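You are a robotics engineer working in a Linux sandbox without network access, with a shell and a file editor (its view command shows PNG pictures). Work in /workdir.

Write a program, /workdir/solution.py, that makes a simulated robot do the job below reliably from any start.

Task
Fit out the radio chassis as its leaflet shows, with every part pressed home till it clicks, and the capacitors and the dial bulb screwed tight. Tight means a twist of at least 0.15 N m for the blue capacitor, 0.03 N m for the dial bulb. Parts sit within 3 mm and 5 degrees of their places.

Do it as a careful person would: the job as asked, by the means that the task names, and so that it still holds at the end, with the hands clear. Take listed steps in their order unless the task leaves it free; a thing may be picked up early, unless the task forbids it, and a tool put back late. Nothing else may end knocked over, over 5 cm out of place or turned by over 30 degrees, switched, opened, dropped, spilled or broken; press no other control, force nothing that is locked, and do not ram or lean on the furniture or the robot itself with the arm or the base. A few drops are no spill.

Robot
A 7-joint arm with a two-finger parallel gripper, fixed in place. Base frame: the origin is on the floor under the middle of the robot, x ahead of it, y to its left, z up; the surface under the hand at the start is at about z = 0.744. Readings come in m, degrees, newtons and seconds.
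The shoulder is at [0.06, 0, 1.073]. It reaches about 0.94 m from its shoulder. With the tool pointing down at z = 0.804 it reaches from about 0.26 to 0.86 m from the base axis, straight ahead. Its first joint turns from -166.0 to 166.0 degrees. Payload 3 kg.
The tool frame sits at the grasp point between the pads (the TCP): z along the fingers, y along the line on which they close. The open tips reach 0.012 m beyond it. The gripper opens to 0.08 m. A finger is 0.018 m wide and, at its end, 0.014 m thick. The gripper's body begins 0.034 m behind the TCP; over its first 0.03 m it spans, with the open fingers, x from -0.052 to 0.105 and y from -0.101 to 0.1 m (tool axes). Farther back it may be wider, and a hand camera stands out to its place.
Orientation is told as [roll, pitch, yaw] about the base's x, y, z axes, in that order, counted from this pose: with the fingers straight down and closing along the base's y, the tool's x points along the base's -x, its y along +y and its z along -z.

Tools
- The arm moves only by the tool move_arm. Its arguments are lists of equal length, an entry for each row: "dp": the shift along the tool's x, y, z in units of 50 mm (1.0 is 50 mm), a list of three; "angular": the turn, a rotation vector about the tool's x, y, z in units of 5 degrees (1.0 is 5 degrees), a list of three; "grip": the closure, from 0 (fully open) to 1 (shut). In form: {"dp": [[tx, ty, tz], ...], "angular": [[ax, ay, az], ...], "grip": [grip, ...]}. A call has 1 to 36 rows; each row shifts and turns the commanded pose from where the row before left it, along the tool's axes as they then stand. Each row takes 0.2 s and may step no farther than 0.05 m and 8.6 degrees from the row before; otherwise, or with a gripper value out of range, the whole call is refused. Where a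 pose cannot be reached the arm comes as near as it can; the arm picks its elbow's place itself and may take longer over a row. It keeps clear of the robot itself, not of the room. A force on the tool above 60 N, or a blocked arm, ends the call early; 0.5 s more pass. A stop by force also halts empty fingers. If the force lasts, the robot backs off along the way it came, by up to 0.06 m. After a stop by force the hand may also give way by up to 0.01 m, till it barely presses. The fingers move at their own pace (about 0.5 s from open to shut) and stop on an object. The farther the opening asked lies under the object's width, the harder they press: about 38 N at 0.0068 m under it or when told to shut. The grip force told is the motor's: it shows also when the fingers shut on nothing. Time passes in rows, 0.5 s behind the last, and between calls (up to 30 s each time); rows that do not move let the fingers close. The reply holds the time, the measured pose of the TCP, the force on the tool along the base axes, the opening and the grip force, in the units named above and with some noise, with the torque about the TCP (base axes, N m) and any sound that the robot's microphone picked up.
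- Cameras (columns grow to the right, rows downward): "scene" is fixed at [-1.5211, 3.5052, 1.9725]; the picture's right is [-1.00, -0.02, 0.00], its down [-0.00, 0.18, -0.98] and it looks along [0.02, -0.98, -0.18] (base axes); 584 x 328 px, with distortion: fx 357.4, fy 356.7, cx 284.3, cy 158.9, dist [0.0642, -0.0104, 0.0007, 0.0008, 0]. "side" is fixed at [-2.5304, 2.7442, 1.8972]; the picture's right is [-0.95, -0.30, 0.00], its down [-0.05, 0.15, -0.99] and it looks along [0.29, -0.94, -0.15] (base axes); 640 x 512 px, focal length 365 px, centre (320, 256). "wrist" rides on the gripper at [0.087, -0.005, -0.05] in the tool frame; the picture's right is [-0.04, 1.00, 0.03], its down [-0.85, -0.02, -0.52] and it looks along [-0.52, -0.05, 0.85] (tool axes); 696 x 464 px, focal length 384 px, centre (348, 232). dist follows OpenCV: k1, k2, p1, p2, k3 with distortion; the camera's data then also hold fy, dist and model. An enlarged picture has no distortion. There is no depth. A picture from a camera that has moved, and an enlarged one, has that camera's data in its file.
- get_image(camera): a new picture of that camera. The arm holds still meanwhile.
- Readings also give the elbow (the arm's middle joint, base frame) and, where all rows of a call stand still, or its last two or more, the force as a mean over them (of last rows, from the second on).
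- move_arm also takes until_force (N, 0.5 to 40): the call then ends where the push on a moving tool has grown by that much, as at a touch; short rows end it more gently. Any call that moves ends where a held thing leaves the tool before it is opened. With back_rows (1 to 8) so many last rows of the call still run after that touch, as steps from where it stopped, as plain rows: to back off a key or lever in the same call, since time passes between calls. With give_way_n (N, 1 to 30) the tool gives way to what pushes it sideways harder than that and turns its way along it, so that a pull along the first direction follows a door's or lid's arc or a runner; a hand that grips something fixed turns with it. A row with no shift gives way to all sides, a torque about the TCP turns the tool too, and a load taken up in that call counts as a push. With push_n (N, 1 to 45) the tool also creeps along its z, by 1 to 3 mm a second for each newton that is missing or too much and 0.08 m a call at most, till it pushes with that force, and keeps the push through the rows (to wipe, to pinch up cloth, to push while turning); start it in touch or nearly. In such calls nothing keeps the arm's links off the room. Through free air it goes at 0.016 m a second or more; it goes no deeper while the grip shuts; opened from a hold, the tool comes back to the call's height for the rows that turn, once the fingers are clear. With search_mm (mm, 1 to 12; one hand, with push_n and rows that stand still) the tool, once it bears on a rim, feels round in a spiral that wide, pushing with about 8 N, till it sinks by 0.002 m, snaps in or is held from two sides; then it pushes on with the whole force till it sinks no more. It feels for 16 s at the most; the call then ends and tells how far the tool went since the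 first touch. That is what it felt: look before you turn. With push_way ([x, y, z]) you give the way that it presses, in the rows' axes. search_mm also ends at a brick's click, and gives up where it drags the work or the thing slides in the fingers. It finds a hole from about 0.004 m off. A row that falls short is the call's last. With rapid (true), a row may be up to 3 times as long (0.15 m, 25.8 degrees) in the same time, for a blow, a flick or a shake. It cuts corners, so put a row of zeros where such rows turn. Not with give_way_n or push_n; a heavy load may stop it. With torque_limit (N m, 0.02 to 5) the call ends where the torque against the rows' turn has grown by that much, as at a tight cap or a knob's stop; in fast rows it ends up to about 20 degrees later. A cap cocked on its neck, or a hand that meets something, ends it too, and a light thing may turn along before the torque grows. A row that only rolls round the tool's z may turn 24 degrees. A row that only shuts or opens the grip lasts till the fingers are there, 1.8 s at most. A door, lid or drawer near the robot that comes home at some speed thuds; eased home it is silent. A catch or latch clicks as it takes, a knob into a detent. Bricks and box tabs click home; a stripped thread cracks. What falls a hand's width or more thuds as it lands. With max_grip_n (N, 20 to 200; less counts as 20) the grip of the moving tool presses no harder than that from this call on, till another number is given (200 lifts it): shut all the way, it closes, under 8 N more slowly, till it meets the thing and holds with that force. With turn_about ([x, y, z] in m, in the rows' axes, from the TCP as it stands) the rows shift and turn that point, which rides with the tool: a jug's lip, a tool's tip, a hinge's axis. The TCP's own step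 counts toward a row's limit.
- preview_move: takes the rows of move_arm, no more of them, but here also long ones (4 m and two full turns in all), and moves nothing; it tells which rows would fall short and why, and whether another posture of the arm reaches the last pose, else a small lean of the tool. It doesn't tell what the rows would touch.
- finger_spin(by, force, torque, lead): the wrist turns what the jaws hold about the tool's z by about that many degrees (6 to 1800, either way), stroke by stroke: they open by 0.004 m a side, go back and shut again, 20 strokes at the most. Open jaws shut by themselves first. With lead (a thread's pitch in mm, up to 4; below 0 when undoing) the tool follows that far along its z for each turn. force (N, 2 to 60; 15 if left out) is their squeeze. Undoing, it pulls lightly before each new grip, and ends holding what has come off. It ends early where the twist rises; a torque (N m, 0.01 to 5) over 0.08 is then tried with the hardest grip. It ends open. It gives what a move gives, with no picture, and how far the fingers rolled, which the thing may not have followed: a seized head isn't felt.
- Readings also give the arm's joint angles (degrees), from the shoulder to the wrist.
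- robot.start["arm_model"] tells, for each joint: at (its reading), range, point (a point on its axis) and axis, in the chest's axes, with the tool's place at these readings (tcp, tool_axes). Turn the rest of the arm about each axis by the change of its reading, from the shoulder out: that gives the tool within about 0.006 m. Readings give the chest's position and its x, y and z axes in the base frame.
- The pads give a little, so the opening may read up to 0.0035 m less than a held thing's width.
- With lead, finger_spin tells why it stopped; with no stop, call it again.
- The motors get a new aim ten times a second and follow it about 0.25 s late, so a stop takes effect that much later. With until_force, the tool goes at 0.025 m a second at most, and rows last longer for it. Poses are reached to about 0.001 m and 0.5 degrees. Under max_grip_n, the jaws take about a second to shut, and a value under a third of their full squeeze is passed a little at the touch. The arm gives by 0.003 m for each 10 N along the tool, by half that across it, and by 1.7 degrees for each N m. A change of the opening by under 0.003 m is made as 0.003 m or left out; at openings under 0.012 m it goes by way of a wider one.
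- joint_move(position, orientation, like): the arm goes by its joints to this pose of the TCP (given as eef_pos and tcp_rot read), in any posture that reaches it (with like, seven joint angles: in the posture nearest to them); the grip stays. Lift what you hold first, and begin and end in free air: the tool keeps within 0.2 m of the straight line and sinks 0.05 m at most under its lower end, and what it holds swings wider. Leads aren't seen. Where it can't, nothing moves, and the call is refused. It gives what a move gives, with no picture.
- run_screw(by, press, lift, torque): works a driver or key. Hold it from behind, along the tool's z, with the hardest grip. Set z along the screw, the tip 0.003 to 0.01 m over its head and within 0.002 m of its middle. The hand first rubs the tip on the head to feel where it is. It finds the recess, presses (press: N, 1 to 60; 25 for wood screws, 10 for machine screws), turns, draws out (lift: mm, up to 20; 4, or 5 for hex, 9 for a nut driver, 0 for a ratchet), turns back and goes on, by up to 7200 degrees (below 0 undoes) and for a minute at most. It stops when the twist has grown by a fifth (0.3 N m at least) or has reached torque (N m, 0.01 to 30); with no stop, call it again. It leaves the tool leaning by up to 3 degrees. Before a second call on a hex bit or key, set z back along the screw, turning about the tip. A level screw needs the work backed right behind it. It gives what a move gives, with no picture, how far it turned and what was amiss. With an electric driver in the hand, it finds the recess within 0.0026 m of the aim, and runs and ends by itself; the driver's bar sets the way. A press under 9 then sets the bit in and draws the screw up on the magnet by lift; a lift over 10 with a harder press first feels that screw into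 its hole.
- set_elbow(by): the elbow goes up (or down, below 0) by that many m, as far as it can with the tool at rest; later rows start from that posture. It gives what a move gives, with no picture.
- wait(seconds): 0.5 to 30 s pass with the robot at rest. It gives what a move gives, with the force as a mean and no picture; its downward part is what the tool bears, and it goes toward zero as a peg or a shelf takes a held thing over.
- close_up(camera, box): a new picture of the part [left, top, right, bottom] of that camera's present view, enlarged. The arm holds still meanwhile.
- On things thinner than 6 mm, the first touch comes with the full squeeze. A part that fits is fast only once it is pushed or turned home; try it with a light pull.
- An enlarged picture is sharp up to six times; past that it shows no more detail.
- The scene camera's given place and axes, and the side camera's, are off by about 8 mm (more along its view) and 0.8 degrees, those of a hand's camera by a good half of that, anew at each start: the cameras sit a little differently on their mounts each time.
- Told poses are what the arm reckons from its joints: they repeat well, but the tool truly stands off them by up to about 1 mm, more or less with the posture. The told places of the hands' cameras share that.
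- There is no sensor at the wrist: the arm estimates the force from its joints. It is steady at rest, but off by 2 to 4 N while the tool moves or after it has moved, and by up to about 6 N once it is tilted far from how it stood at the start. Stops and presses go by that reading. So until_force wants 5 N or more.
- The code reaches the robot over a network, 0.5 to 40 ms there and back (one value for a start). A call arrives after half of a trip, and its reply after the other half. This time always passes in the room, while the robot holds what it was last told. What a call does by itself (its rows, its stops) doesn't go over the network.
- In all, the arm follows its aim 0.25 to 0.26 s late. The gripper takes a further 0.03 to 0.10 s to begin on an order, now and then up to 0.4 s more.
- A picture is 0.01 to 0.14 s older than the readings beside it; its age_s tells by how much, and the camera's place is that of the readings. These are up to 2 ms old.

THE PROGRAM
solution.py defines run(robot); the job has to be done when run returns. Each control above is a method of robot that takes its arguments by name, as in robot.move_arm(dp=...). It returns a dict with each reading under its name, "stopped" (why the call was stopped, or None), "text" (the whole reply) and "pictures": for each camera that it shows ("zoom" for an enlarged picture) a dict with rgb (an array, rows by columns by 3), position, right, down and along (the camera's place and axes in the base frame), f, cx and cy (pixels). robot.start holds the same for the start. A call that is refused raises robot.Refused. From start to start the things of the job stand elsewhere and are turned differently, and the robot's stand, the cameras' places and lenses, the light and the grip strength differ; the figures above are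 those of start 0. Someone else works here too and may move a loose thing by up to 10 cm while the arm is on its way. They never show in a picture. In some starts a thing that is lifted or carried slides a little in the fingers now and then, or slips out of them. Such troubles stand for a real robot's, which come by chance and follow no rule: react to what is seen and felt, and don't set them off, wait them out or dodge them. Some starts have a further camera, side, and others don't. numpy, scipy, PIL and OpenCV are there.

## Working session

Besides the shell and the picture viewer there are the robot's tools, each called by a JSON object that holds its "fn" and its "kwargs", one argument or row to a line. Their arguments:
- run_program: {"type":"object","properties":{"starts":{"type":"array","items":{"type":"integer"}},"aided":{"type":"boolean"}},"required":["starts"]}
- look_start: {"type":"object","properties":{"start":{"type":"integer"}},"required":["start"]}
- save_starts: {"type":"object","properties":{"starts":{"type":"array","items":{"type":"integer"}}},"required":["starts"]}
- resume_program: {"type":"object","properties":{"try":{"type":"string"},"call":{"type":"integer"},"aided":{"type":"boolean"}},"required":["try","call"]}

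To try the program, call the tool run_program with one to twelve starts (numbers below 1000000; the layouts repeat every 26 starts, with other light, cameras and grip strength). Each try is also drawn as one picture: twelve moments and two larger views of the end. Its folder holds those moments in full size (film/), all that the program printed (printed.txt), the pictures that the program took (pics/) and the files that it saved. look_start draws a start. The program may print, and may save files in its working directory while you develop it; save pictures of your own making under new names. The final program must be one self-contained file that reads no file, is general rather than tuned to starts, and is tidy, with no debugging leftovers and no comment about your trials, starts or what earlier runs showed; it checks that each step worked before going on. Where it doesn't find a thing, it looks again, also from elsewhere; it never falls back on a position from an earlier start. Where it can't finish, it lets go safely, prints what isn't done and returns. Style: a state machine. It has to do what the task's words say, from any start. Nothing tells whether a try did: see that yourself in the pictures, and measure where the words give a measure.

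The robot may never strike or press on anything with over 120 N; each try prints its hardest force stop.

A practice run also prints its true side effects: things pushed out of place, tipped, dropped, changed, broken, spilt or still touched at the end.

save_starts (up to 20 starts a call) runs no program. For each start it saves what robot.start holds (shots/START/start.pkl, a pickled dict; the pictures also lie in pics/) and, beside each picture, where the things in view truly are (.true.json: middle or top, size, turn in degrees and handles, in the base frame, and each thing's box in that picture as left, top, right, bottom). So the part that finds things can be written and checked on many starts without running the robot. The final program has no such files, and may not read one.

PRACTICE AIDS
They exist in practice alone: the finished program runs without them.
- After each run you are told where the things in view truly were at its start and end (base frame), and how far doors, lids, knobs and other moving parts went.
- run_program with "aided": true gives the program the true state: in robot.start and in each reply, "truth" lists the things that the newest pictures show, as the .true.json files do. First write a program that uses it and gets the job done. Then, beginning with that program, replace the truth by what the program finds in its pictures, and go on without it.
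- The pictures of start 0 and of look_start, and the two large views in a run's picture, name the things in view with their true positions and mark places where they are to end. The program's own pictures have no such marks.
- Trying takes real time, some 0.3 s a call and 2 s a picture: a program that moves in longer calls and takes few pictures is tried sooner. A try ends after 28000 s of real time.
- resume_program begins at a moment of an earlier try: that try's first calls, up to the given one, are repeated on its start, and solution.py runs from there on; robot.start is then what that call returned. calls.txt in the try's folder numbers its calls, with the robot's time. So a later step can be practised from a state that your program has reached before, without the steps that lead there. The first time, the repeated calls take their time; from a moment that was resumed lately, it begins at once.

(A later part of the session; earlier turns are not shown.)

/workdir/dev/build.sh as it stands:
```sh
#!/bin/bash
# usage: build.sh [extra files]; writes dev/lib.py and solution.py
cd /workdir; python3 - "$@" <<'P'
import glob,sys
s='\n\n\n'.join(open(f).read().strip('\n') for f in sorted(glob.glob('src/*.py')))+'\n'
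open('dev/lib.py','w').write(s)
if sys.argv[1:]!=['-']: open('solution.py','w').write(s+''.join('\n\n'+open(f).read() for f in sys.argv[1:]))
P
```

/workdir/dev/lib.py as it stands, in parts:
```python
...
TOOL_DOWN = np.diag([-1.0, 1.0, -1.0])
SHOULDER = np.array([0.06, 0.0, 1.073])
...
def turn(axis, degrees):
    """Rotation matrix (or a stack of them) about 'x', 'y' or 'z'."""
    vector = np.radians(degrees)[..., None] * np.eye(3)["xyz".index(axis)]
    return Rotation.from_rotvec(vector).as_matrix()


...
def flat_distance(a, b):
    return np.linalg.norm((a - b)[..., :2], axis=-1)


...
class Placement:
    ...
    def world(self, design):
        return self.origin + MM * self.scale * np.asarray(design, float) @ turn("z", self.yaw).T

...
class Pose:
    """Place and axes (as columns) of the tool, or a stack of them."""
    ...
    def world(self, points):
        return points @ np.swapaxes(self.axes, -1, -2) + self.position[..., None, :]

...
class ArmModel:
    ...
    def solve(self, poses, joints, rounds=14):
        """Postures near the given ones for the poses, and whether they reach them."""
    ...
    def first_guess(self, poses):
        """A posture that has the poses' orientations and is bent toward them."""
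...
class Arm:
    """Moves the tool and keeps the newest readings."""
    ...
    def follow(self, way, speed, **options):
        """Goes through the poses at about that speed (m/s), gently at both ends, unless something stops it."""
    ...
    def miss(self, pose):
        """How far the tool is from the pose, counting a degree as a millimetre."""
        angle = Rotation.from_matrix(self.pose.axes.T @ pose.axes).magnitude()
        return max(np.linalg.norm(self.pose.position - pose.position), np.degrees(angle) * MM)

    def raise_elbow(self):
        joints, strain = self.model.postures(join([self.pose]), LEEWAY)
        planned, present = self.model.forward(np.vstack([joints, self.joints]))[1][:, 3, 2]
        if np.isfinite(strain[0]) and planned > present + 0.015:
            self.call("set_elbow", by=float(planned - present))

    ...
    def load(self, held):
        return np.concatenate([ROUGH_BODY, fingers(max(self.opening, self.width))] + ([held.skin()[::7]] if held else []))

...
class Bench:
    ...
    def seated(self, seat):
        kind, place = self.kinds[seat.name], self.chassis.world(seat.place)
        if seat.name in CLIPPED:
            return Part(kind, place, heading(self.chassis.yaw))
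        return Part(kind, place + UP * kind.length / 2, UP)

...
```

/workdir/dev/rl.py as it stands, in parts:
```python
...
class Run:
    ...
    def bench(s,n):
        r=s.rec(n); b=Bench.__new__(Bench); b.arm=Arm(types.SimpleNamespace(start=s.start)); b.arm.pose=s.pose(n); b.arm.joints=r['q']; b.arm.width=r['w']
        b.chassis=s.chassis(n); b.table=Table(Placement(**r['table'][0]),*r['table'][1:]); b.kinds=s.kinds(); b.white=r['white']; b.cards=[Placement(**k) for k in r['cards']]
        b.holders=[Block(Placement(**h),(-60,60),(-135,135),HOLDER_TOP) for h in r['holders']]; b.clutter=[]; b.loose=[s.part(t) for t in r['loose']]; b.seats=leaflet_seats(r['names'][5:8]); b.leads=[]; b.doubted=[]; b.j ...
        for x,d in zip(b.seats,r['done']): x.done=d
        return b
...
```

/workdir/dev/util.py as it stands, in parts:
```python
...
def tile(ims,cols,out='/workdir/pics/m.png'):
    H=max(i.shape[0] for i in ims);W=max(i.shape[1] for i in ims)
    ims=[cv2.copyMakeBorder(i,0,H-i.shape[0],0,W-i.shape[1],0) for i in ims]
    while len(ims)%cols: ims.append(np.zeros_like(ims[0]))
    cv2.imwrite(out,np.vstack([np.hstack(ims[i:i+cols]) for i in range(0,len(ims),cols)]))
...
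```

{"fn": "run_program", "kwargs": {
  "starts": [0,1,5,9],
  "aided": true
}}

```text
start 0: the program ran to its end; ended at 1772 s after 1128 calls; force stops 2, the hardest at 91 N; side effects: none; picture: runs/029_start0/film.png
truly, at the start (base frame, m): radio chassis middle [0.62, -0.012, 0.793], turned -87.0 degrees; gold valve middle [0.763, 0.106, 0.76], turned -32.0 degrees; grey valve middle [0.785, 0.258, 0.76], turned -124.0 degrees; screening can middle [0.841, -0.391, 0.76], turned -166.0 degrees; screening can middle [0.796, -0.159, 0.76], turned 119.0 degrees; screening can middle [0.808, -0.281, 0.76], turned -112.0 degrees; blue capacitor middle [0.595, -0.441, 0.758], turned 78.0 degrees; blue capacitor middle [0.468, -0.083, 0.758], turned -139.0 degrees; dial bulb middle [0.439, -0.382, 0.751], turned 152.0 degrees; white fuse middle [0.664, -0.266, 0.772], turned 95.0 degrees; black aerial rod middle [0.715, -0.262, 0.772], turned 95.0 degrees; parts holder middle [0.613, -0.27, 0.759], turned -85.0 degrees
truly, at the end (base frame, m): radio chassis middle [0.619, -0.012, 0.793], turned -88.0 degrees; red valve middle [0.679, 0.002, 0.831], turned -121.0 degrees; gold valve middle [0.681, -0.054, 0.831], turned 54.0 degrees; grey valve middle [0.619, -0.017, 0.831], turned -121.0 degrees; small glass valve middle [0.554, 0.106, 0.818], turned -4.0 degrees; small glass valve middle [0.558, -0.015, 0.818], turned -60.0 degrees; screening can middle [0.554, 0.106, 0.819], turned 6.0 degrees; screening can middle [0.559, -0.015, 0.819], turned -15.0 degrees; screening can middle [0.563, -0.135, 0.819], turned 18.0 degrees; copper coil middle [0.556, 0.045, 0.82], turned -40.0 degrees; copper coil middle [0.561, -0.075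, 0.82], turned -92.0 degrees; blue capacitor middle [0.621, -0.076, 0.824], turned -107.0 degrees; blue capacitor middle [0.624, -0.135, 0.824], turned -118.0 degrees; dial bulb middle [0.617, 0.039, 0.806], turned -158.0 degrees; white fuse middle [0.614, 0.098, 0.803], turned 92.0 degrees; black aerial rod middle [0.675, 0.089, 0.84], turned 92.0 degrees
set_down: stopped in row 9: the held thing left the tool; the commanded pose is now the measured one
press: the part does not click
press: the part does not click
All parts are fitted.

start 1: the program ran to its end; ended at 2012 s after 1307 calls; force stops 1, the hardest at 60 N; side effects: none; picture: runs/029_start1/film.png
truly, at the start (base frame, m): radio chassis middle [0.648, 0.054, 0.794], turned -73.0 degrees; gold valve middle [0.779, 0.137, 0.761], turned -118.0 degrees; small glass valve middle [0.476, 0.129, 0.755], turned -20.0 degrees; screening can middle [0.614, -0.304, 0.761], turned -6.0 degrees; screening can middle [0.412, -0.221, 0.761], turned -68.0 degrees; screening can middle [0.81, -0.292, 0.761], turned -158.0 degrees; blue capacitor middle [0.481, -0.071, 0.759], turned 140.0 degrees; blue capacitor middle [0.721, -0.336, 0.759], turned 153.0 degrees; dial bulb middle [0.42, -0.141, 0.752], turned 154.0 degrees; white fuse middle [0.714, -0.183, 0.772], turned 96.0 degrees; black aerial rod middle [0.764, -0.178, 0.773], turned 96.0 degrees; parts holder middle [0.662, -0.188, 0.76], turned -84.0 degrees
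truly, at the end (base frame, m): radio chassis middle [0.648, 0.054, 0.794], turned -73.0 degrees; red valve middle [0.702, 0.082, 0.831], turned -131.0 degrees; grey valve middle [0.718, 0.031, 0.831], turned -94.0 degrees; gold valve middle [0.649, 0.05, 0.831], turned -53.0 degrees; small glass valve middle [0.625, -0.078, 0.819], turned -123.0 degrees; small glass valve middle [0.59, 0.036, 0.818], turned -77.0 degrees; screening can middle [0.59, 0.037, 0.819], turned -49.0 degrees; screening can middle [0.626, -0.078, 0.819], turned 9.0 degrees; copper coil middle [0.608, -0.021, 0.82], turned -88.0 degrees; blue capacitor middle [0.666, -0.007, 0.824], turned 59.0 degrees; blue capacitor middle [0.683, -0.062, 0.824], turned -171.0 degrees; dial bulb middle [0.633, 0.103, 0.806], turned 165.0 degrees; white fuse middle [0.616, 0.159, 0.803], turned -73.0 degrees; black aerial rod middle [0.676, 0.165, 0.841], turned 107.0 degrees; parts holder middle [0.663, -0.188, 0.76], turned -84.0 degrees; radio leaflet middle [0.926, 0.094, 0.878], turned -82.0 degrees
pick: the fingers have not shut on the part
insert: stopped in row 9: the held thing left the tool; the commanded pose is now the measured one
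insert: stopped in row 3: the held thing left the tool; the commanded pose is now the measured one
press: the part does not click
press: the part does not click
All parts are fitted.

start 5: the program ran to its end; ended at 854 s after 610 calls; force stops 0; side effects: none; picture: runs/029_start5/film.png
truly, at the start (base frame, m): radio chassis middle [0.415, 0.207, 0.787], turned 6.0 degrees; red valve middle [0.533, 0.4, 0.787], turned -73.0 degrees; grey valve middle [0.366, 0.5, 0.752], turned -129.0 degrees; gold valve middle [0.541, 0.531, 0.753], turned 4.0 degrees; small glass valve middle [0.412, 0.527, 0.746], turned -87.0 degrees; small glass valve middle [0.65, 0.584, 0.746], turned -27.0 degrees; small glass valve middle [0.721, 0.34, 0.746], turned -92.0 degrees; screening can middle [0.391, -0.011, 0.752], turned 53.0 degrees; screening can middle [0.68, 0.106, 0.752], turned 95.0 degrees; screening can middle [0.401, 0.069, 0.752], turned -170.0 degrees; copper coil middle [0.434, 0.365, 0.752], turned -150.0 degrees; copper coil middle [0.65, 0.18, 0.752], turned 9.0 degrees; blue capacitor middle [0.879, -0.059, 0.75], turned -3.0 degrees; blue capacitor middle [0.602, 0.065, 0.75], turned -39.0 degrees; dial bulb middle [0.659, -0.147, 0.743], turned -41.0 degrees; white fuse middle [0.668, -0.052, 0.765], turned 104.0 degrees
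truly, at the end (base frame, m): radio chassis middle [0.415, 0.207, 0.787], turned 6.0 degrees; red valve middle [0.533, 0.4, 0.787], turned -73.0 degrees; grey valve middle [0.366, 0.5, 0.752], turned -129.0 degrees; gold valve middle [0.541, 0.531, 0.753], turned 4.0 degrees; small glass valve middle [0.412, 0.527, 0.746], turned -87.0 degrees; small glass valve middle [0.65, 0.584, 0.746], turned -27.0 degrees; copper coil middle [0.434, 0.365, 0.752], turned -150.0 degrees; dial bulb middle [0.276, 0.484, 0.753], turned 160.0 degrees; letter e block middle [0.421, 0.619, 0.747], turned -86.0 degrees; letter l block middle [0.409, 0.682, 0.748], turned -119.0 degrees; letter b block middle [0.488, 0.612, 0.747], turned -88.0 degrees; letter s block middle [0.478, 0.673, 0.747], turned -103.0 degrees; valve holder middle [0.58, 0.436, 0.744], turned -83.0 degrees; red locking wedge middle [0.59, 0.597, 0.755], turned -82.0 degrees
insert: the hand has no room at the seat
insert: the hand has no room at the seat
insert: the hand has no room at the seat
insert: the hand has no room at the seat
insert: the hand has no room at the seat
insert: the hand has no room at the seat
insert: the hand has no room at the seat
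insert: the hand has no room at the seat
insert: the hand has no room at the seat
insert: the hand has no room at the seat
insert: the hand has no room at the seat
insert: the hand has no room at the seat
insert: the hand has no room at the seat
insert: the hand has no room at the seat
insert: the hand has no room at the seat
insert: the hand has no room at the seat
insert: the hand has no room at the seat
insert: the hand has no room at the seat
insert: the hand has no room at the seat
insert: the hand has no room at the seat
insert: the hand has no room at the seat
insert: the hand has no room at the seat
insert: the hand has no room at the seat
insert: the hand has no room at the seat
insert: the hand has no room at the seat
insert: the hand has no room at the seat
insert: the hand has no room at the seat
insert: the hand has no room at the seat
insert: the hand has no room at the seat
insert: the hand has no room at the seat
insert: the hand has no room at the seat
insert: the hand has no room at the seat
insert: the hand has no room at the seat
insert: the hand has no room at the seat
insert: the hand has no room at the seat
Not fitted: dial bulb, fuse, aerial rod, capacitor, capacitor, gold valve, grey valve, red valve, glass valve, glass valve, glass valve, coil, coil, screening can, screening can, screening can

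start 9: the program ran to its end; ended at 1798 s after 1156 calls; force stops 0; side effects: none; picture: runs/029_start9/film.png
truly, at the start (base frame, m): radio chassis middle [0.621, 0.061, 0.794], turned -80.0 degrees; red valve middle [0.46, 0.148, 0.76], turned 128.0 degrees; grey valve middle [0.732, 0.426, 0.761], turned 24.0 degrees; gold valve middle [0.49, 0.391, 0.76], turned 44.0 degrees; small glass valve middle [0.771, 0.172, 0.755], turned -178.0 degrees; small glass valve middle [0.773, 0.341, 0.755], turned 146.0 degrees; small glass valve middle [0.727, 0.222, 0.755], turned -120.0 degrees; copper coil middle [0.794, 0.042, 0.76], turned -104.0 degrees; copper coil middle [0.477, 0.289, 0.783], turned 51.0 degrees; blue capacitor middle [0.426, 0.05, 0.758], turned -147.0 degrees; blue capacitor middle [0.454, -0.023, 0.758], turned 136.0 degrees; dial bulb middle [0.753, -0.282, 0.751], turned 98.0 degrees; white fuse middle [0.746, -0.178, 0.772], turned 91.0 degrees; black aerial rod middle [0.797, -0.177, 0.772], turned 91.0 degrees; valve holder middle [0.482, 0.317, 0.753], turned -108.0 degrees; letter e block middle [0.491, 0.467, 0.756], turned -64.0 degrees
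truly, at the end (base frame, m): radio chassis middle [0.621, 0.061, 0.794], turned -80.0 degrees; red valve middle [0.678, 0.083, 0.831], turned 6.0 degrees; grey valve middle [0.688, 0.029, 0.831], turned -145.0 degrees; gold valve middle [0.621, 0.056, 0.831], turned -123.0 degrees; small glass valve middle [0.561, 0.05, 0.819], turned -150.0 degrees; small glass valve middle [0.582, -0.069, 0.819], turned -157.0 degrees; screening can middle [0.54, 0.169, 0.82], turned -64.0 degrees; screening can middle [0.561, 0.05, 0.82], turned -62.0 degrees; screening can middle [0.583, -0.068, 0.82], turned -157.0 degrees; copper coil middle [0.572, -0.009, 0.82], turned -119.0 degrees; blue capacitor middle [0.643, -0.06, 0.824], turned 90.0 degrees; blue capacitor middle [0.632, -0.002, 0.824], turned 52.0 degrees; dial bulb middle [0.612, 0.112, 0.806], turned 46.0 degrees; black aerial rod middle [0.663, 0.169, 0.841], turned 100.0 degrees; parts holder middle [0.695, -0.179, 0.76], turned -89.0 degrees; radio leaflet middle [0.93, 0.102, 0.871], turned -79.0 degrees
insert: stopped in row 4: the held thing left the tool; the commanded pose is now the measured one
choose: the hand does not get at the glass valve
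All parts are fitted.
```

```bash
cd /workdir; for s in 0 1 9; do echo == $s; grep -n -B1 "SETBACK\|ERROR\|MISSING" runs/029_start$s/log.txt | cut -c1-200 | head -30; grep -n "above 60\|too much\|exceed\|backed\|over 60\|force on the tool r" runs/029_start$s/log.txt | cut -c1-400; done; grep -h "stopped" runs/029_start[01]/log.txt | grep -v "UF\|twist\|left the" | cut -c1-400
```

```text
== 0
172-      #445 move_arm {} [690.2 285.6 829. ] F [0.8, 0.9, 2.7] T [-0.03, -0.13, 0.11] w 0.0 | stopped in row 9: the held thing left the tool; the commanded pose is now the measured one
173:   !! SETBACK stopped in row 9: the held thing left the tool; the commanded pose is now the measured one [0.69  0.286 0.829] [ 29.  53.  -3.  72.  -6.  72. -24.]
--
435-      #952 move_arm {'push_n': 44} [554.7 106.6 843.5] F [-9.9, -2.0, 44.5] T [0.43, 0.45, 0.14] w 0.0294 | mean force: [-8.81, -0.18, 32.99] / stops so far: 1, the hardest at 91 N
436:   !! SETBACK the part does not click [0.555 0.107 0.844] [ -5.  17.  16. 137.  -9.  26. -16.]
--
451-      #971 move_arm {'push_n': 44} [560.1 -15.2 846.2] F [-2.7, 0.5, 43.4] T [0.32, 0.73, 0.04] w 0.0294 | mean force: [-3.29, 0.46, 43.29] / stops so far: 1, the hardest at 91 N
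452:   !! SETBACK the part does not click [ 0.56  -0.015  0.846] [-13.  15.  10. 138.  -0.  26. -56.]
== 1
47-   sight pick fuse s0.88 tilt 90 (true 9) err [-0.1 -1.3  0.7] off [-0.1 -0.2  0. ]
48:   !! SETBACK the fingers have not shut on the part [ 0.714 -0.184  0.784] [-11.  51. -11.  85.  32.  58.  45.]
--
114-      #339 move_arm {} [666.8  -7.6 895.7] F [-1.9, -1.4, -0.3] T [0.12, -0.21, 0.11] w 0.0 | stopped in row 9: the held thing left the tool; the commanded pose is now the measured one
115:   !! SETBACK stopped in row 9: the held thing left the tool; the commanded pose is now the measured one [ 0.667 -0.008  0.896] [ -3.  23.   3. 115.  -2.  42. -13.]
--
188-      #507 move_arm {} [469.8 -33.1 895.7] F [-1.6, -0.4, -0.9] T [0.02, -0.08, -0.06] w 0.0 | stopped in row 3: the held thing left the tool; the commanded pose is now the measured one
189:   !! SETBACK stopped in row 3: the held thing left the tool; the commanded pose is now the measured one [ 0.47  -0.033  0.896] [  3.  -4.  -8. 154.  -1.  30. -22.]
--
518-      #1163 move_arm {'push_n': 44} [556.5 151.  844.9] F [-8.6, -3.0, 43.4] T [-0.36, 0.09, -0.03] w 0.0291 | mean force: [-10.12, -3.17, 44.33] / stops so far: 1, the hardest at 60 N
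519:   !! SETBACK the part does not click [0.556 0.151 0.845] [  6.  18.  10. 134.  -6.  28. -33.]
--
559-      #1234 move_arm {'push_n': 44} [626.6 -79.  843.5] F [-9.5, 1.0, 46.1] T [-0.29, 0.11, -0.07] w 0.0306 | mean force: [-9.98, -1.22, 44.27] / stops so far: 1, the hardest at 60 N
560:   !! SETBACK the part does not click [ 0.627 -0.079  0.844] [-15.  24.   7. 123.  -6.  31.  13.]
== 9
99-      #299 move_arm {} [ 515.2 -243.   864.6] F [-0.3, 0.2, -1.7] T [-0.01, -0.18, 0.1] w 0.0 | stopped in row 4: the held thing left the tool; the commanded pose is now the measured one
100:   !! SETBACK stopped in row 4: the held thing left the tool; the commanded pose is now the measured one [ 0.515 -0.243  0.865] [ -0.  16. -26. 134.  14.  32. -48.]
--
337-   saw glass valve s0.67 tilt 90 (true 0) err [ 94.4  -4.6 -18.8]
338:   !! SETBACK the hand does not get at the glass valve [0.69  0.28  0.875] [ 52.  43. -23.  95. -42.  52. -90.]
      #951 move_arm {'push_n': 34} [555.  107.2 843.6] F [-2.8, 3.4, 3.6] T [0.1, 0.11, 0.15] w 0.0296 | mean force: [-5.84, -1.46, 35.57] / stops so far: 1, the hardest at 91 N / stopped in row 4: the force on the tool passed its limit at 91 N (the readings are from after the stop); the commanded pose is now the measured one
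      #972 move_arm {'until_force': 7} [560.1 -14.8 844.4] F [-0.2, -0.4, 1.4] T [0.01, 0.03, 0.16] w 0.0294 | stops so far: 2, the hardest at 91 N / stopped in row 2: the force on the tool passed its limit at 60 N (the readings are from after the stop); the commanded pose is now the measured one
      #700 move_arm {'push_n': 34} [717.8  30.2 862.1] F [-1.0, -0.7, 0.6] T [0.0, 0.01, 0.08] w 0.021 | mean force: [-4.55, -1.1, 27.93] / heard: snap / stops so far: 1, the hardest at 60 N / stopped in row 3: the force on the tool passed its limit at 60 N (the readings are from after the stop); the commanded pose is now the measured one
```

View /workdir/runs/029_start0/film.png

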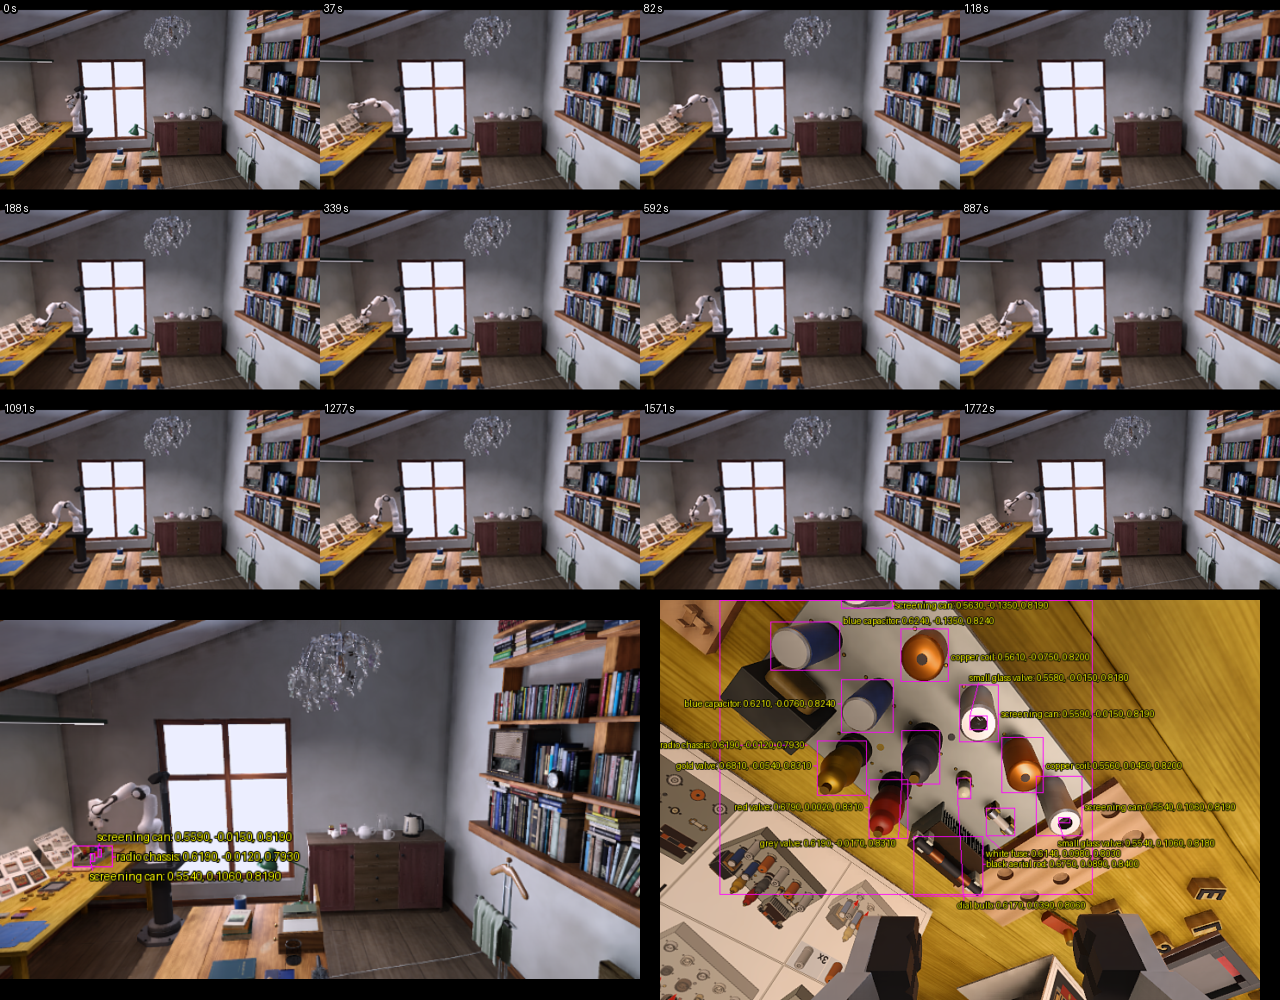

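```bash
cd /workdir; sed -n 424,500p runs/029_start0/log.txt | grep -v "chassis True" | cut -c1-190 | head -60; grep -B9 -A3 "#700 " runs/029_start1/log.txt | cut -c1-170; sed -n 42,58p runs/029_start1/log.txt | cut -c1-170
```

```text
[1501s #936 p187 cpu54] INSERT screening can
   held screening can s0.73 tilt 0 (true 0) err [-0.7 -0.3 -0.4] | prior  [-0.6 -0.6 -0.5] slid 0.3
   held screening can s0.75 tilt 0 (true 0) err [-0.5 -0.8 -0.2] | prior  [-0.3 -0.8  0.2] slid 0.2
   short -0.5 aside [ 0.3 -0.1]
[1517s #947 p189 cpu54] PRESS screening can
      #948 move_arm {'push_n': 10} [554.3 105.  845.6] F [0.2, -0.2, 9.4] T [0.04, -0.01, 0.04] w 0.0294 | mean force: [0.23, -0.09, 8.52]
      #949 move_arm {'push_n': 18} [554.3 105.  845.5] F [-0.6, -0.2, 17.4] T [-0.17, -0.12, -0.01] w 0.0294 | mean force: [-0.97, -0.6, 17.27]
      #950 move_arm {'push_n': 26} [554.3 105.  845.5] F [-4.3, -1.2, 27.5] T [-0.04, 0.09, 0.02] w 0.0294 | mean force: [-3.8, -1.1, 26.15]
      #951 move_arm {'push_n': 34} [555.  107.2 843.6] F [-2.8, 3.4, 3.6] T [0.1, 0.11, 0.15] w 0.0296 | mean force: [-5.84, -1.46, 35.57] / stops so far: 1, the hardest at 91 N / stopped in
      #952 move_arm {'push_n': 44} [554.7 106.6 843.5] F [-9.9, -2.0, 44.5] T [0.43, 0.45, 0.14] w 0.0294 | mean force: [-8.81, -0.18, 32.99] / stops so far: 1, the hardest at 91 N
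   !! SETBACK the part does not click [0.555 0.107 0.844] [ -5.  17.  16. 137.  -9.  26. -16.]
[1524s #952 p189 cpu54] RECOVER screening can
      #953 move_arm {'until_force': 7} [555.9 107.3 843.5] F [-1.9, 1.6, 5.3] T [0.11, 0.08, 0.07] w 0.0296 | stops so far: 1, the hardest at 91 N / stopped in row 2: UF
[1528s #955 p189 cpu54] INSERT screening can
   held screening can s0.80 tilt 2 (true 2) err [-1.3  0.   0.2] | prior  [-1.6 -0.3  1.7] slid 3.2
   held screening can s0.81 tilt 0 (true 1) err [-0.5  0.3 -0.1] | prior  [-0.4  0.5  0.2] slid 0.3
      #966 move_arm {'until_force': 7} [559.8 -15.1 846.4] F [0.1, 0.4, 1.9] T [-0.01, 0.11, 0.05] w 0.0294 | stops so far: 1, the hardest at 91 N / stopped in row 15: UF
   short 2.4 aside [ 0.4 -0.3]
[1544s #966 p191 cpu55] PRESS screening can
      #967 move_arm {'push_n': 10} [559.8 -15.2 846.3] F [-0.1, 0.3, 10.7] T [0.04, 0.22, 0.04] w 0.0294 | mean force: [0.04, 0.27, 9.32] / stops so far: 1, the hardest at 91 N
      #968 move_arm {'push_n': 18} [559.8 -15.2 846.3] F [-0.8, 0.5, 19.5] T [0.11, 0.37, 0.06] w 0.0294 | mean force: [-1.11, 0.4, 17.79] / stops so far: 1, the hardest at 91 N
      #969 move_arm {'push_n': 26} [560.2 -15.1 846.2] F [-2.3, 0.5, 28.6] T [0.16, 0.59, 0.01] w 0.0294 | mean force: [-1.99, 0.5, 25.92] / stops so far: 1, the hardest at 91 N
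      #970 move_arm {'push_n': 34} [560.1 -15.1 846.3] F [-2.2, 0.5, 34.7] T [0.22, 0.61, 0.02] w 0.0294 | mean force: [-2.05, 0.52, 33.56] / stops so far: 1, the hardest at 91 N
      #971 move_arm {'push_n': 44} [560.1 -15.2 846.2] F [-2.7, 0.5, 43.4] T [0.32, 0.73, 0.04] w 0.0294 | mean force: [-3.29, 0.46, 43.29] / stops so far: 1, the hardest at 91 N
   !! SETBACK the part does not click [ 0.56  -0.015  0.846] [-13.  15.  10. 138.  -0.  26. -56.]
[1550s #971 p191 cpu55] RECOVER screening can
      #972 move_arm {'until_force': 7} [560.1 -14.8 844.4] F [-0.2, -0.4, 1.4] T [0.01, 0.03, 0.16] w 0.0294 | stops so far: 2, the hardest at 91 N / stopped in row 2: the force on the tool 
[1554s #974 p191 cpu55] INSERT screening can
   held screening can s0.79 tilt 0 (true 1) err [-0.8 -0.2  0.2] | prior  [-0.4 -1.   0. ] slid 0.4
   held screening can s0.84 tilt 0 (true 1) err [-1.2 -0.6 -0.2] | prior  [-1.2 -0.7 -0.3] slid 0.3
   chassis False moved [0. 0. 0.] 0.0 err [ 0.5 -0.1]
      #985 move_arm {'until_force': 7} [ 564.  -135.2  844.8] F [1.3, 1.2, 2.5] T [-0.04, -0.11, 0.2] w 0.0294 | stops so far: 2, the hardest at 91 N / stopped in row 16: UF
   short 0.3 aside [-0.3 -0.2]
[1569s #985 p193 cpu55] PRESS screening can
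      #986 move_arm {'push_n': 10} [ 563.8 -135.3  844.5] F [1.8, 1.8, 9.8] T [-0.03, -0.1, 0.21] w 0.0294 | mean force: [1.64, 1.72, 8.63] / stops so far: 2, the hardest at 91 N
      #987 move_arm {'push_n': 18} [ 564.5 -134.5  843.7] F [2.2, 4.2, 17.4] T [-0.4, 0.2, 0.21] w 0.0294 | mean force: [1.29, 3.57, 15.99] / heard: snap / stops so far: 2, the hardest at 91
      #988 move_arm {'until_force': 7} [ 564.5 -134.4  843.7] F [2.0, 1.4, 1.7] T [-0.04, 0.0, 0.16] w 0.0294 | stops so far: 2, the hardest at 91 N / stopped in row 2: UF
[1575s #990 p193 cpu55] CHECK screening can
   sight check screening can s0.68 tilt 0 (true 0) err [1.  0.1 0.3] off [ 0.1  0.3 -0.4]
[1576s #992 p194 cpu55] INSPECT screening can
   saw screening can s0.78 tilt 91 (true 90) err [0.7 0.2 0.4]
   grasp screening can use1 c8.8 skew0 lean35 roll-14 at [-7. -0. 22.] w29.7 open44 xyz [ 0.842 -0.391  0.76 ]
[1586s #1000 p196 cpu56] PICK screening can
   sight pick screening can s0.49 tilt 91 (true 90) err [1.1 0.3 0.7] off [0.3 0.1 0.3]
   width 0.0288
[1599s #1008 p197 cpu56] SET_DOWN screening can
   held screening can s0.75 tilt 0 (true 4) err [-1.3 -0.2 -2. ] | prior  [-0.7 -0.4 -1.5] slid 0.5
      #1014 move_arm {'until_force': 7} [412.9 302.9 795.9] F [-0.5, -0.7, 2.7] T [-0.05, -0.32, -0.01] w 0.0286 | stops so far: 2, the hardest at 91 N / stopped in row 13: UF
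[1617s #1016 p198 cpu56] INSPECT screening can
   saw screening can s0.73 tilt 0 (true 0) err [0.7 0.3 1. ]
   grasp screening can use0 c0.5 skew-0 lean90 roll0 at [ 0.  0. 25.] w29.7 open44 xyz [0.398 0.292 0.777]
[1623s #1022 p200 cpu57] PICK screening can
   sight pick screening can s0.74 tilt 0 (true 0) err [0.6 0.5 1. ] off [-0.1  0.2 -0. ]
   width 0.0301
[1632s #1030 p201 cpu57] INSERT screening can
   held screening can s0.66 tilt 0 (true 1) err [-0.9 -0.2 -0.5] | prior  [-0.7 -0.1 -0.1] slid 0.4
   held screening can s0.69 tilt 0 (true 0) err [-0.4 -0.2 -0.8] | prior  [-0.3 -0.3 -0.9] slid 0.2
      #1041 move_arm {'until_force': 7} [555.1 105.7 846.3] F [1.4, 0.4, 2.6] T [0.05, 0.08, -0.09] w 0.0301 | stops so far: 2, the hardest at 91 N / stopped in row 16: UF
   short 1.1 aside [0.5 0. ]
[1649s #1041 p203 cpu57] PRESS screening can
   chassis True moved [-0.1 -0.  -0.1] 0.03 err [ 0.5 -0.6]
   held grey valve s0.69 tilt 0 (true 1) err [-0.4 -1.4  0.1] | prior  [-0.5 -1.3  0.4] slid 0.2
   chassis True moved [0.  0.1 0. ] -0.09 err [ 0.5 -0.6]
      #696 move_arm {'until_force': 7} [718.7  29.9 869. ] F [-1.3, 0.4, -0.7] T [-0.12, -0.19, 0.13] w 0.021 | stopped in row 9: UF
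   short 6.6 aside [0.8 0.1]
[1199s #696 p146 cpu47] PRESS grey valve
      #697 move_arm {'push_n': 10} [718.1  30.  867.8] F [-2.8, 0.3, 9.4] T [-0.03, -0.03, 0.16] w 0.021 | mean force: [-2.31, 0.27, 8.05]
      #698 move_arm {'push_n': 18} [718.   30.1 866.7] F [-3.4, -0.4, 18.3] T [-0.06, 0.08, 0.1] w 0.021 | mean force: [-3.02, -0.25, 16.1]
      #699 move_arm {'push_n': 26} [717.9  30.3 865.9] F [-3.8, -0.6, 25.8] T [-0.12, 0.22, 0.1] w 0.021 | mean force: [-4.03, -0.47, 24.12]
      #700 move_arm {'push_n': 34} [717.8  30.2 862.1] F [-1.0, -0.7, 0.6] T [0.0, 0.01, 0.08] w 0.021 | mean force: [-4.55, -1.1, 27.93] / heard: snap / stops so far: 1,
[1207s #702 p146 cpu47] CHECK grey valve
   chassis True moved [ 0.1 -0.  -0. ] 0.09 err [ 0.6 -0.6]
   sight check grey valve s0.67 tilt 0 (true 0) err [ 0.4 -1.   0.1] off [ 0.1  0.2 -0.4]
[317s #196 p53 cpu25] INSPECT fuse
   saw aerial rod s0.73 tilt 90 (true 9) err [ 0.1 -1.3 -0.7]
   saw fuse s0.66 tilt 90 (true 9) err [-0.  -1.1  0.7]
   grasp fuse use0 c1.7 skew0 lean-20 roll-0 at [-5. -0. 11.] w9.3 open23 xyz [ 0.714 -0.184  0.773]
[326s #202 p55 cpu25] PICK fuse
   sight pick fuse s0.88 tilt 90 (true 9) err [-0.1 -1.3  0.7] off [-0.1 -0.2  0. ]
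   !! SETBACK the fingers have not shut on the part [ 0.714 -0.184  0.784] [-11.  51. -11.  85.  32.  58.  45.]
[336s #210 p56 cpu25] RECOVER fuse
[338s #211 p56 cpu25] INSPECT fuse
   saw aerial rod s0.73 tilt 90 (true 9) err [ 0.5 -1.3  0.3]
   saw fuse s0.68 tilt 90 (true 9) err [ 0.8 -1.   1.3]
   grasp fuse use0 c2.2 skew0 lean-20 roll0 at [-5.  0. 11.] w9.3 open23 xyz [ 0.714 -0.184  0.773]
[346s #218 p58 cpu26] PICK fuse
   sight pick fuse s0.74 tilt 90 (true 9) err [ 1.  -0.8  1.4] off [0.2 0.2 0. ]
   width 0.0077
[361s #226 p59 cpu26] INSERT fuse
   held fuse s0.67 tilt 90 (true 7) err [-0.4  0.8 -0.7] | prior  [-0.5  0.9 -0.9] slid 0.1
```

```bash
cd /workdir; export OMP_NUM_THREADS=1; cat > dev/t31.py <<'EOF'
from rl import *
import lib
R=Run('029_start5'); b=R.bench(len(R.data)); m=b.arm.model
print(R.start['arm_model']['range'])
for s in b.seats: print(s.name,round(flat_distance(b.seated(s).centre,SHOULDER),3),end='; ')
print()
for r in (0.2,0.24,0.27,0.3,0.33,0.36,0.4):
    P=Pose(np.array([[0.06+r,0,z] for z in (0.76,0.83,0.88,0.95)]),np.tile(TOOL_DOWN,(4,1,1)))
    q,ok=m.solve(P,m.first_guess(P),30); print(r,np.degrees(q[:,[1,3,5]]).round().tolist(),ok)
cal=pickle.load(open('data/cal.pkl','rb'))
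for s in cal:
    c=cal[s][0]; d=[flat_distance(c.world(x.place),SHOULDER) for x in b.seats]; print(s,round(c.yaw),round(min(d),3),round(max(d),3),end=' | ')
EOF
python3 dev/t31.py
```

```text
[[-164.0, 164.0], [-99.0, 99.0], [-164.0, 164.0], [6.0, 174.0], [-164.0, 164.0], [-33.0, 179.0], [-209.0, 119.0]]
dial bulb 0.361; fuse 0.308; aerial rod 0.356; capacitor 0.472; capacitor 0.529; gold valve 0.414; grey valve 0.478; red valve 0.429; glass valve 0.269; glass valve 0.388; glass valve 0.511; coil 0.328; coil 0.449; screening can 0.269; screening can 0.388; screening can 0.511; 
0.2 [[3.0, 172.0, -12.0], [-463.0, 172.0, 431.0], [-461.0, 172.0, 437.0], [-84.0, 172.0, 74.0]] [False False False False]
0.24 [[12.0, 172.0, -11.0], [-25.0, 172.0, 17.0], [-45.0, 172.0, 37.0], [-56.0, 172.0, 54.0]] [False False False False]
0.27 [[14.0, 172.0, -8.0], [-12.0, 172.0, 12.0], [-28.0, 172.0, 28.0], [-43.0, 172.0, 47.0]] [False False False False]
0.3 [[15.0, 170.0, -5.0], [-6.0, 172.0, 12.0], [-20.0, 172.0, 26.0], [-35.0, 171.0, 43.0]] [ True False False  True]
0.33 [[16.0, 165.0, -1.0], [-2.0, 168.0, 13.0], [-14.0, 169.0, 25.0], [-28.0, 166.0, 41.0]] [ True  True  True  True]
0.36 [[18.0, 160.0, 2.0], [2.0, 163.0, 15.0], [-9.0, 163.0, 26.0], [-21.0, 161.0, 40.0]] [ True  True  True  True]
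0.4 [[21.0, 153.0, 6.0], [6.0, 156.0, 18.0], [-3.0, 156.0, 27.0], [-14.0, 154.0, 40.0]] [ True  True  True  True]
0 272 0.5 0.625 | 1 287 0.519 0.659 | 2 312 0.571 0.744 | 3 308 0.579 0.728 | 4 51 0.538 0.684 | 5 6 0.27 0.529 | 6 281 0.506 0.637 | 7 80 0.537 0.674 | 8 270 0.466 0.592 | 9 280 0.503 0.629 | 10 278 0.49 0.619 | 11 281 0.493 0.651 | 12 240 0.498 0.629 | 13 357 0.396 0.64 | 14 255 0.447 0.612 | 15 277 0.463 0.6 | 16 270 0.545 0.673 | 17 264 0.461 0.661 | 
```

```bash
cd /workdir; cat > dev/x1.py <<'EOF'
def run(robot):
    a=Arm(robot); a.opening=0.03
    def st(t,g): print(t,'miss',round(a.miss(g)*1000,1),np.degrees(a.joints).round(),a.force,a.stopped[:60],flush=True)
    for yaw in (0,-60,60,150):
      for r in (0.27,0.23):
        R=turn('z',float(yaw))@TOOL_DOWN
        g=Pose(np.array([0.52,0.0,0.93]),R); a.follow(g,0.2); a.raise_elbow(); st(f'yaw{yaw} r{r} out',g)
        for z in (0.93,0.87,0.825,0.9):
            g=Pose(np.array([0.06+r,0,z]),R); a.follow(g,0.1); st(f'   z{z}',g)
EOF
dev/build.sh dev/x0.py dev/x1.py; for k in "screening can" coil "glass valve" "d valve\|y valve" fuse "aerial rod"; do echo "$k:"; for f in runs/022_start[479] runs/029_start[019]; do awk -v f=$f '/^\[/{st=$0} /heard: snap/{ match($0,/push_n.: [0-9]+/); print st "|" substr($0,RSTART+9,RLENGTH-9)}' $f/log.txt | grep "$k" | cut -d'|' -f2 | tr '\n' ' '; echo -n " / "; done; echo; done
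```

```text
screening can:
 /  / 10 10 26  / 18 18 18  /     / 10 10 26  / 
coil:
34  / 10 10  / 26 26  / 44 44  / 44 34  / 34 26  / 
glass valve:
18 18 18  / 18 18 18  / 18 18 10  / 18 18 18  / 18 26 26  / 18 18 10  / 
d valve\|y valve:
18 18 18  / 18 18 18  / 18 18 18  / 26 26 26  / 26 34 26  / 18 18 18  / 
fuse:
10  / 18  / 10  / 18  / 18  / 18  / 
aerial rod:
  /   / 18  /   /   / 18  / 
```

{"fn": "resume_program", "kwargs": {
  "try": "029_start0",
  "call": 1
}}

```text
start 0: the program ran to its end; ended at 75 s after 47 calls; force stops 0; side effects: none; picture: runs/030_start0/film.png
truly, at the start (base frame, m): radio chassis middle [0.62, -0.012, 0.793], turned -87.0 degrees; gold valve middle [0.763, 0.106, 0.76], turned -32.0 degrees; grey valve middle [0.785, 0.258, 0.76], turned -124.0 degrees; screening can middle [0.841, -0.391, 0.76], turned -166.0 degrees; screening can middle [0.796, -0.159, 0.76], turned 119.0 degrees; screening can middle [0.808, -0.281, 0.76], turned -112.0 degrees; blue capacitor middle [0.595, -0.441, 0.758], turned 78.0 degrees; blue capacitor middle [0.468, -0.083, 0.758], turned -139.0 degrees; dial bulb middle [0.439, -0.382, 0.751], turned 152.0 degrees; white fuse middle [0.664, -0.266, 0.772], turned 95.0 degrees; black aerial rod middle [0.715, -0.262, 0.772], turned 95.0 degrees; parts holder middle [0.613, -0.27, 0.759], turned -85.0 degrees
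truly, at the end (base frame, m): radio chassis middle [0.62, -0.012, 0.793], turned -87.0 degrees; red valve middle [0.452, 0.067, 0.76], turned 167.0 degrees; grey valve middle [0.785, 0.258, 0.76], turned -124.0 degrees; copper coil middle [0.332, 0.068, 0.76], turned -97.0 degrees; valve holder middle [0.624, 0.226, 0.752], turned -88.0 degrees; parts holder middle [0.613, -0.27, 0.759], turned -85.0 degrees
-60.  69.  41.] [ 1.  -0.6  2.4] 
   z0.87 miss 67.6 [ 48. -66. -63. 174. -61.  69.  42.] [ 1.7 -0.6  1.7] 
   z0.825 miss 109.4 [ 48. -66. -63. 174. -61.  69.  42.] [ 1.7 -0.4  1.8] 
   z0.9 miss 43.7 [ 48. -66. -63. 174. -61.  69.  42.] [ 1.7 -0.4  1.8] 
yaw-60 r0.27 out miss 1.0 [ 81. -12. -82. 144. -19.  39.  74.] [1.3 1.7 1.1] 
   z0.93 miss 0.6 [ 41. -54. -54. 174. -51.  58.  95.] [ 0.9 -0.1  0.9] 
   z0.87 miss 38.8 [ 46. -55. -63. 174. -59.  58.  99.] [0.9 0.7 0.8] 
   z0.825 miss 83.8 [ 46. -55. -63. 174. -59.  58.  99.] [0.7 0.6 1. ] 
   z0.9 miss 8.9 [ 46. -55. -63. 174. -59.  58.  99.] [0.7 0.6 1. ] 
yaw-60 r0.23 out miss 0.7 [ 78.  -9. -79. 144. -14.  38.  70.] [0.6 1.6 0.8] 
   z0.93 miss 31.5 [ 47. -66. -62. 174. -60.  69. 101.] [0.4 1.6 1. ] 
   z0.87 miss 68.3 [ 47. -66. -62. 174. -60.  69. 101.] [0.7 1.4 1.3] 
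   z0.825 miss 110.1 [ 47. -66. -62. 174. -60.  69. 101.] [0.6 1.5 1.2] 
   z0.9 miss 44.1 [ 47. -66. -62. 174. -60.  69. 101.] [0.7 1.4 1.2] 
yaw60 r0.27 out miss 0.5 [ 78.  -9. -79. 144. -15.  38. -49.] [1.2 2.  1.9] 
   z0.93 miss 0.4 [ 40. -54. -54. 174. -51.  57. -25.] [1.1 0.7 1. ] 
   z0.87 miss 37.7 [ 46. -54. -63. 174. -60.  57. -20.] [0.9 0.8 0.8] 
   z0.825 miss 82.8 [ 46. -54. -63. 174. -60.  57. -20.] [0.8 0.8 0.9] 
   z0.9 miss 7.8 [ 46. -54. -63. 174. -60.  57. -20.] [0.9 0.7 0.8] 
yaw60 r0.23 out miss 0.7 [ 79.  -9. -80. 144. -14.  39. -50.] [0.5 0.6 1.8] 
   z0.93 miss 33.0 [ 47. -65. -62. 174. -60.  68. -19.] [0.8 0.7 1.7] 
   z0.87 miss 67.7 [ 47. -65. -63. 174. -60.  68. -19.] [1.1 0.5 1.9] 
   z0.825 miss 109.1 [ 47. -65. -63. 174. -60.  68. -19.] [1.1 0.7 1.8] 
   z0.9 miss 44.1 [ 47. -65. -63. 174. -60.  68. -19.] [1.1 0.6 1.8] 
yaw150 r0.27 out miss 1.0 [  80.  -11.  -81.  144.  -17.   39. -138.] [-0.7  1.1  0. ] 
   z0.93 miss 0.6 [  41.  -54.  -54.  174.  -51.   57. -115.] [1.2 0.7 0.2] 
   z0.87 miss 38.0 [  46.  -54.  -63.  174.  -60.   57. -110.] [1.1 0.8 0.5] 
   z0.825 miss 83.0 [  46.  -54.  -63.  174.  -60.   57. -110.] [1.1 0.8 0.5] 
   z0.9 miss 8.0 [  46.  -54.  -63.  174.  -60.   57. -110.] [1.1 0.7 0.6] 
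yaw150 r0.23 out miss 1.2 [  79.   -8.  -80.  144.  -13.   39. -141.] [0.5 0.7 1.6] 
   z0.93 miss 31.0 [  48.  -67.  -63.  174.  -61.   70. -108.] [0.7 1.6 0.9] 
   z0.87 miss 67.5 [  48.  -66.  -63.  174.  -61.   70. -108.] [1.  1.5 1. ] 
   z0.825 miss 109.5 [  48.  -66.  -63.  174.  -61.   70. -108.] [1.  1.5 1. ] 
   z0.9 miss 43.1 [  48.  -66.  -63.  174.  -61.   70. -108.] [0.9 1.4 1. ]
```

```bash
cd /workdir; head -8 runs/030_start0/printed.txt; cat > dev/x1.py <<'EOF'
def run(robot):
    a=Arm(robot); a.opening=0.03
    def st(t,g): print(t,round(a.miss(g)*1000,1),np.degrees(a.joints).round().astype(int),a.stopped[:60],flush=True)
    for r,tilt in ((0.36,0),(0.27,22),(0.27,30),(0.33,14),(0.345,0),(0.27,22)):
        R=turn('y',float(tilt))@TOOL_DOWN
        g=Pose(np.array([0.62,0.2,0.95]),turn('z',30.)@R); a.follow(g,0.2); a.raise_elbow(); st(f'r{r} t{tilt}',g)
        for z in (0.93,0.82,0.9):
            g=Pose(np.array([0.06+r,0,z]),R); a.follow(g,0.1); st(f' {z}',g)
EOF
dev/build.sh dev/x0.py dev/x1.py
```

```text
yaw0 r0.27 out miss 0.8 [ 24.  -2. -24. 144.  -1.  37.   1.] [ 0.4 -0.6  1. ] 
   z0.93 miss 0.6 [ 41. -55. -55. 174. -52.  59.  35.] [ 1.8 -0.2  2. ] 
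   z0.87 miss 40.9 [ 46. -55. -63. 174. -60.  58.  40.] [1.2 0.8 1.2] 
   z0.825 miss 86.0 [ 46. -55. -63. 174. -59.  58.  40.] [1.2 0.6 1.2] 
   z0.9 miss 10.1 [ 46. -55. -63. 174. -60.  58.  40.] [0.9 0.9 0.9] 
yaw0 r0.23 out miss 0.4 [ 79. -10. -80. 144. -15.  39.  11.] [1.4 1.3 2. ] 
   z0.93 miss 31.7 [ 47. -66. -62. 174. -60.  69.  41.] [ 1.  -0.6  2.4] 
   z0.87 miss 67.6 [ 48. -66. -63. 174. -61.  69.  42.] [ 1.7 -0.6  1.7] 
```

{"fn": "resume_program", "kwargs": {
  "try": "029_start0",
  "call": 1
}}

```text
start 0: the program ran to its end; ended at 66 s after 24 calls; force stops 0; side effects: none; picture: runs/031_start0/film.png
truly, at the start (base frame, m): radio chassis middle [0.62, -0.012, 0.793], turned -87.0 degrees; gold valve middle [0.763, 0.106, 0.76], turned -32.0 degrees; grey valve middle [0.785, 0.258, 0.76], turned -124.0 degrees; screening can middle [0.841, -0.391, 0.76], turned -166.0 degrees; screening can middle [0.796, -0.159, 0.76], turned 119.0 degrees; screening can middle [0.808, -0.281, 0.76], turned -112.0 degrees; blue capacitor middle [0.595, -0.441, 0.758], turned 78.0 degrees; blue capacitor middle [0.468, -0.083, 0.758], turned -139.0 degrees; dial bulb middle [0.439, -0.382, 0.751], turned 152.0 degrees; white fuse middle [0.664, -0.266, 0.772], turned 95.0 degrees; black aerial rod middle [0.715, -0.262, 0.772], turned 95.0 degrees; parts holder middle [0.613, -0.27, 0.759], turned -85.0 degrees
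truly, at the end (base frame, m): radio chassis middle [0.62, -0.012, 0.793], turned -87.0 degrees; red valve middle [0.452, 0.067, 0.76], turned 167.0 degrees; grey valve middle [0.785, 0.258, 0.76], turned -124.0 degrees; copper coil middle [0.332, 0.068, 0.76], turned -97.0 degrees; blue capacitor middle [0.468, -0.083, 0.758], turned -139.0 degrees; valve holder middle [0.624, 0.226, 0.752], turned -88.0 degrees; parts holder middle [0.613, -0.27, 0.759], turned -85.0 degrees
r0.36 t0 1.0 [ 35  17 -16 116   6  48 -15] 
 0.93 0.9 [ 20 -20 -23 162 -13  37   9] 
 0.82 0.7 [ 25   5 -23 163   8  13  -5] 
 0.9 1.6 [ 25 -15 -28 163 -14  31   9] 
r0.27 t22 1.3 [ 34  29 -16  94   4  80 -13] 
 0.93 2.3 [ 25 -25 -27 162 -12  62   9] 
 0.82 0.9 [ 29  -1 -29 164  -1  39   0] 
 0.9 0.3 [ 25 -19 -27 164 -10  56   8] 
r0.27 t30 0.9 [ 34  35 -17  85   4  91 -14] 
 0.93 1.6 [ 28 -18 -29 157  -8  69   8] 
 0.82 0.8 [ 30   4 -29 159   3  48  -2] 
 0.9 0.6 [ 28 -13 -29 158  -6  64   6] 
r0.33 t14 0.8 [ 38  24 -20 103   6  68 -14] 
 0.93 0.4 [ 29 -19 -30 158 -11  53   9] 
 0.82 1.2 [ 32   4 -31 159   4  32  -3] 
 0.9 1.2 [ 29 -14 -31 159 -10  48   7] 
r0.345 t0 1.1 [ 41  17 -23 116   9  48 -17] 
 0.93 2.0 [ 26 -24 -30 164 -18  38  13] 
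 0.82 0.9 [ 36   3 -34 165   8  12  -5] 
 0.9 0.5 [ 30 -18 -35 165 -20  32  14] 
r0.27 t22 2.4 [ 40  30 -23  95   7  79 -15] 
 0.93 0.9 [ 31 -26 -34 162 -14  63  12] 
 0.82 0.3 [ 37  -1 -38 164  -1  39   1] 
 0.9 0.7 [ 34 -21 -37 164 -15  57  12]
```

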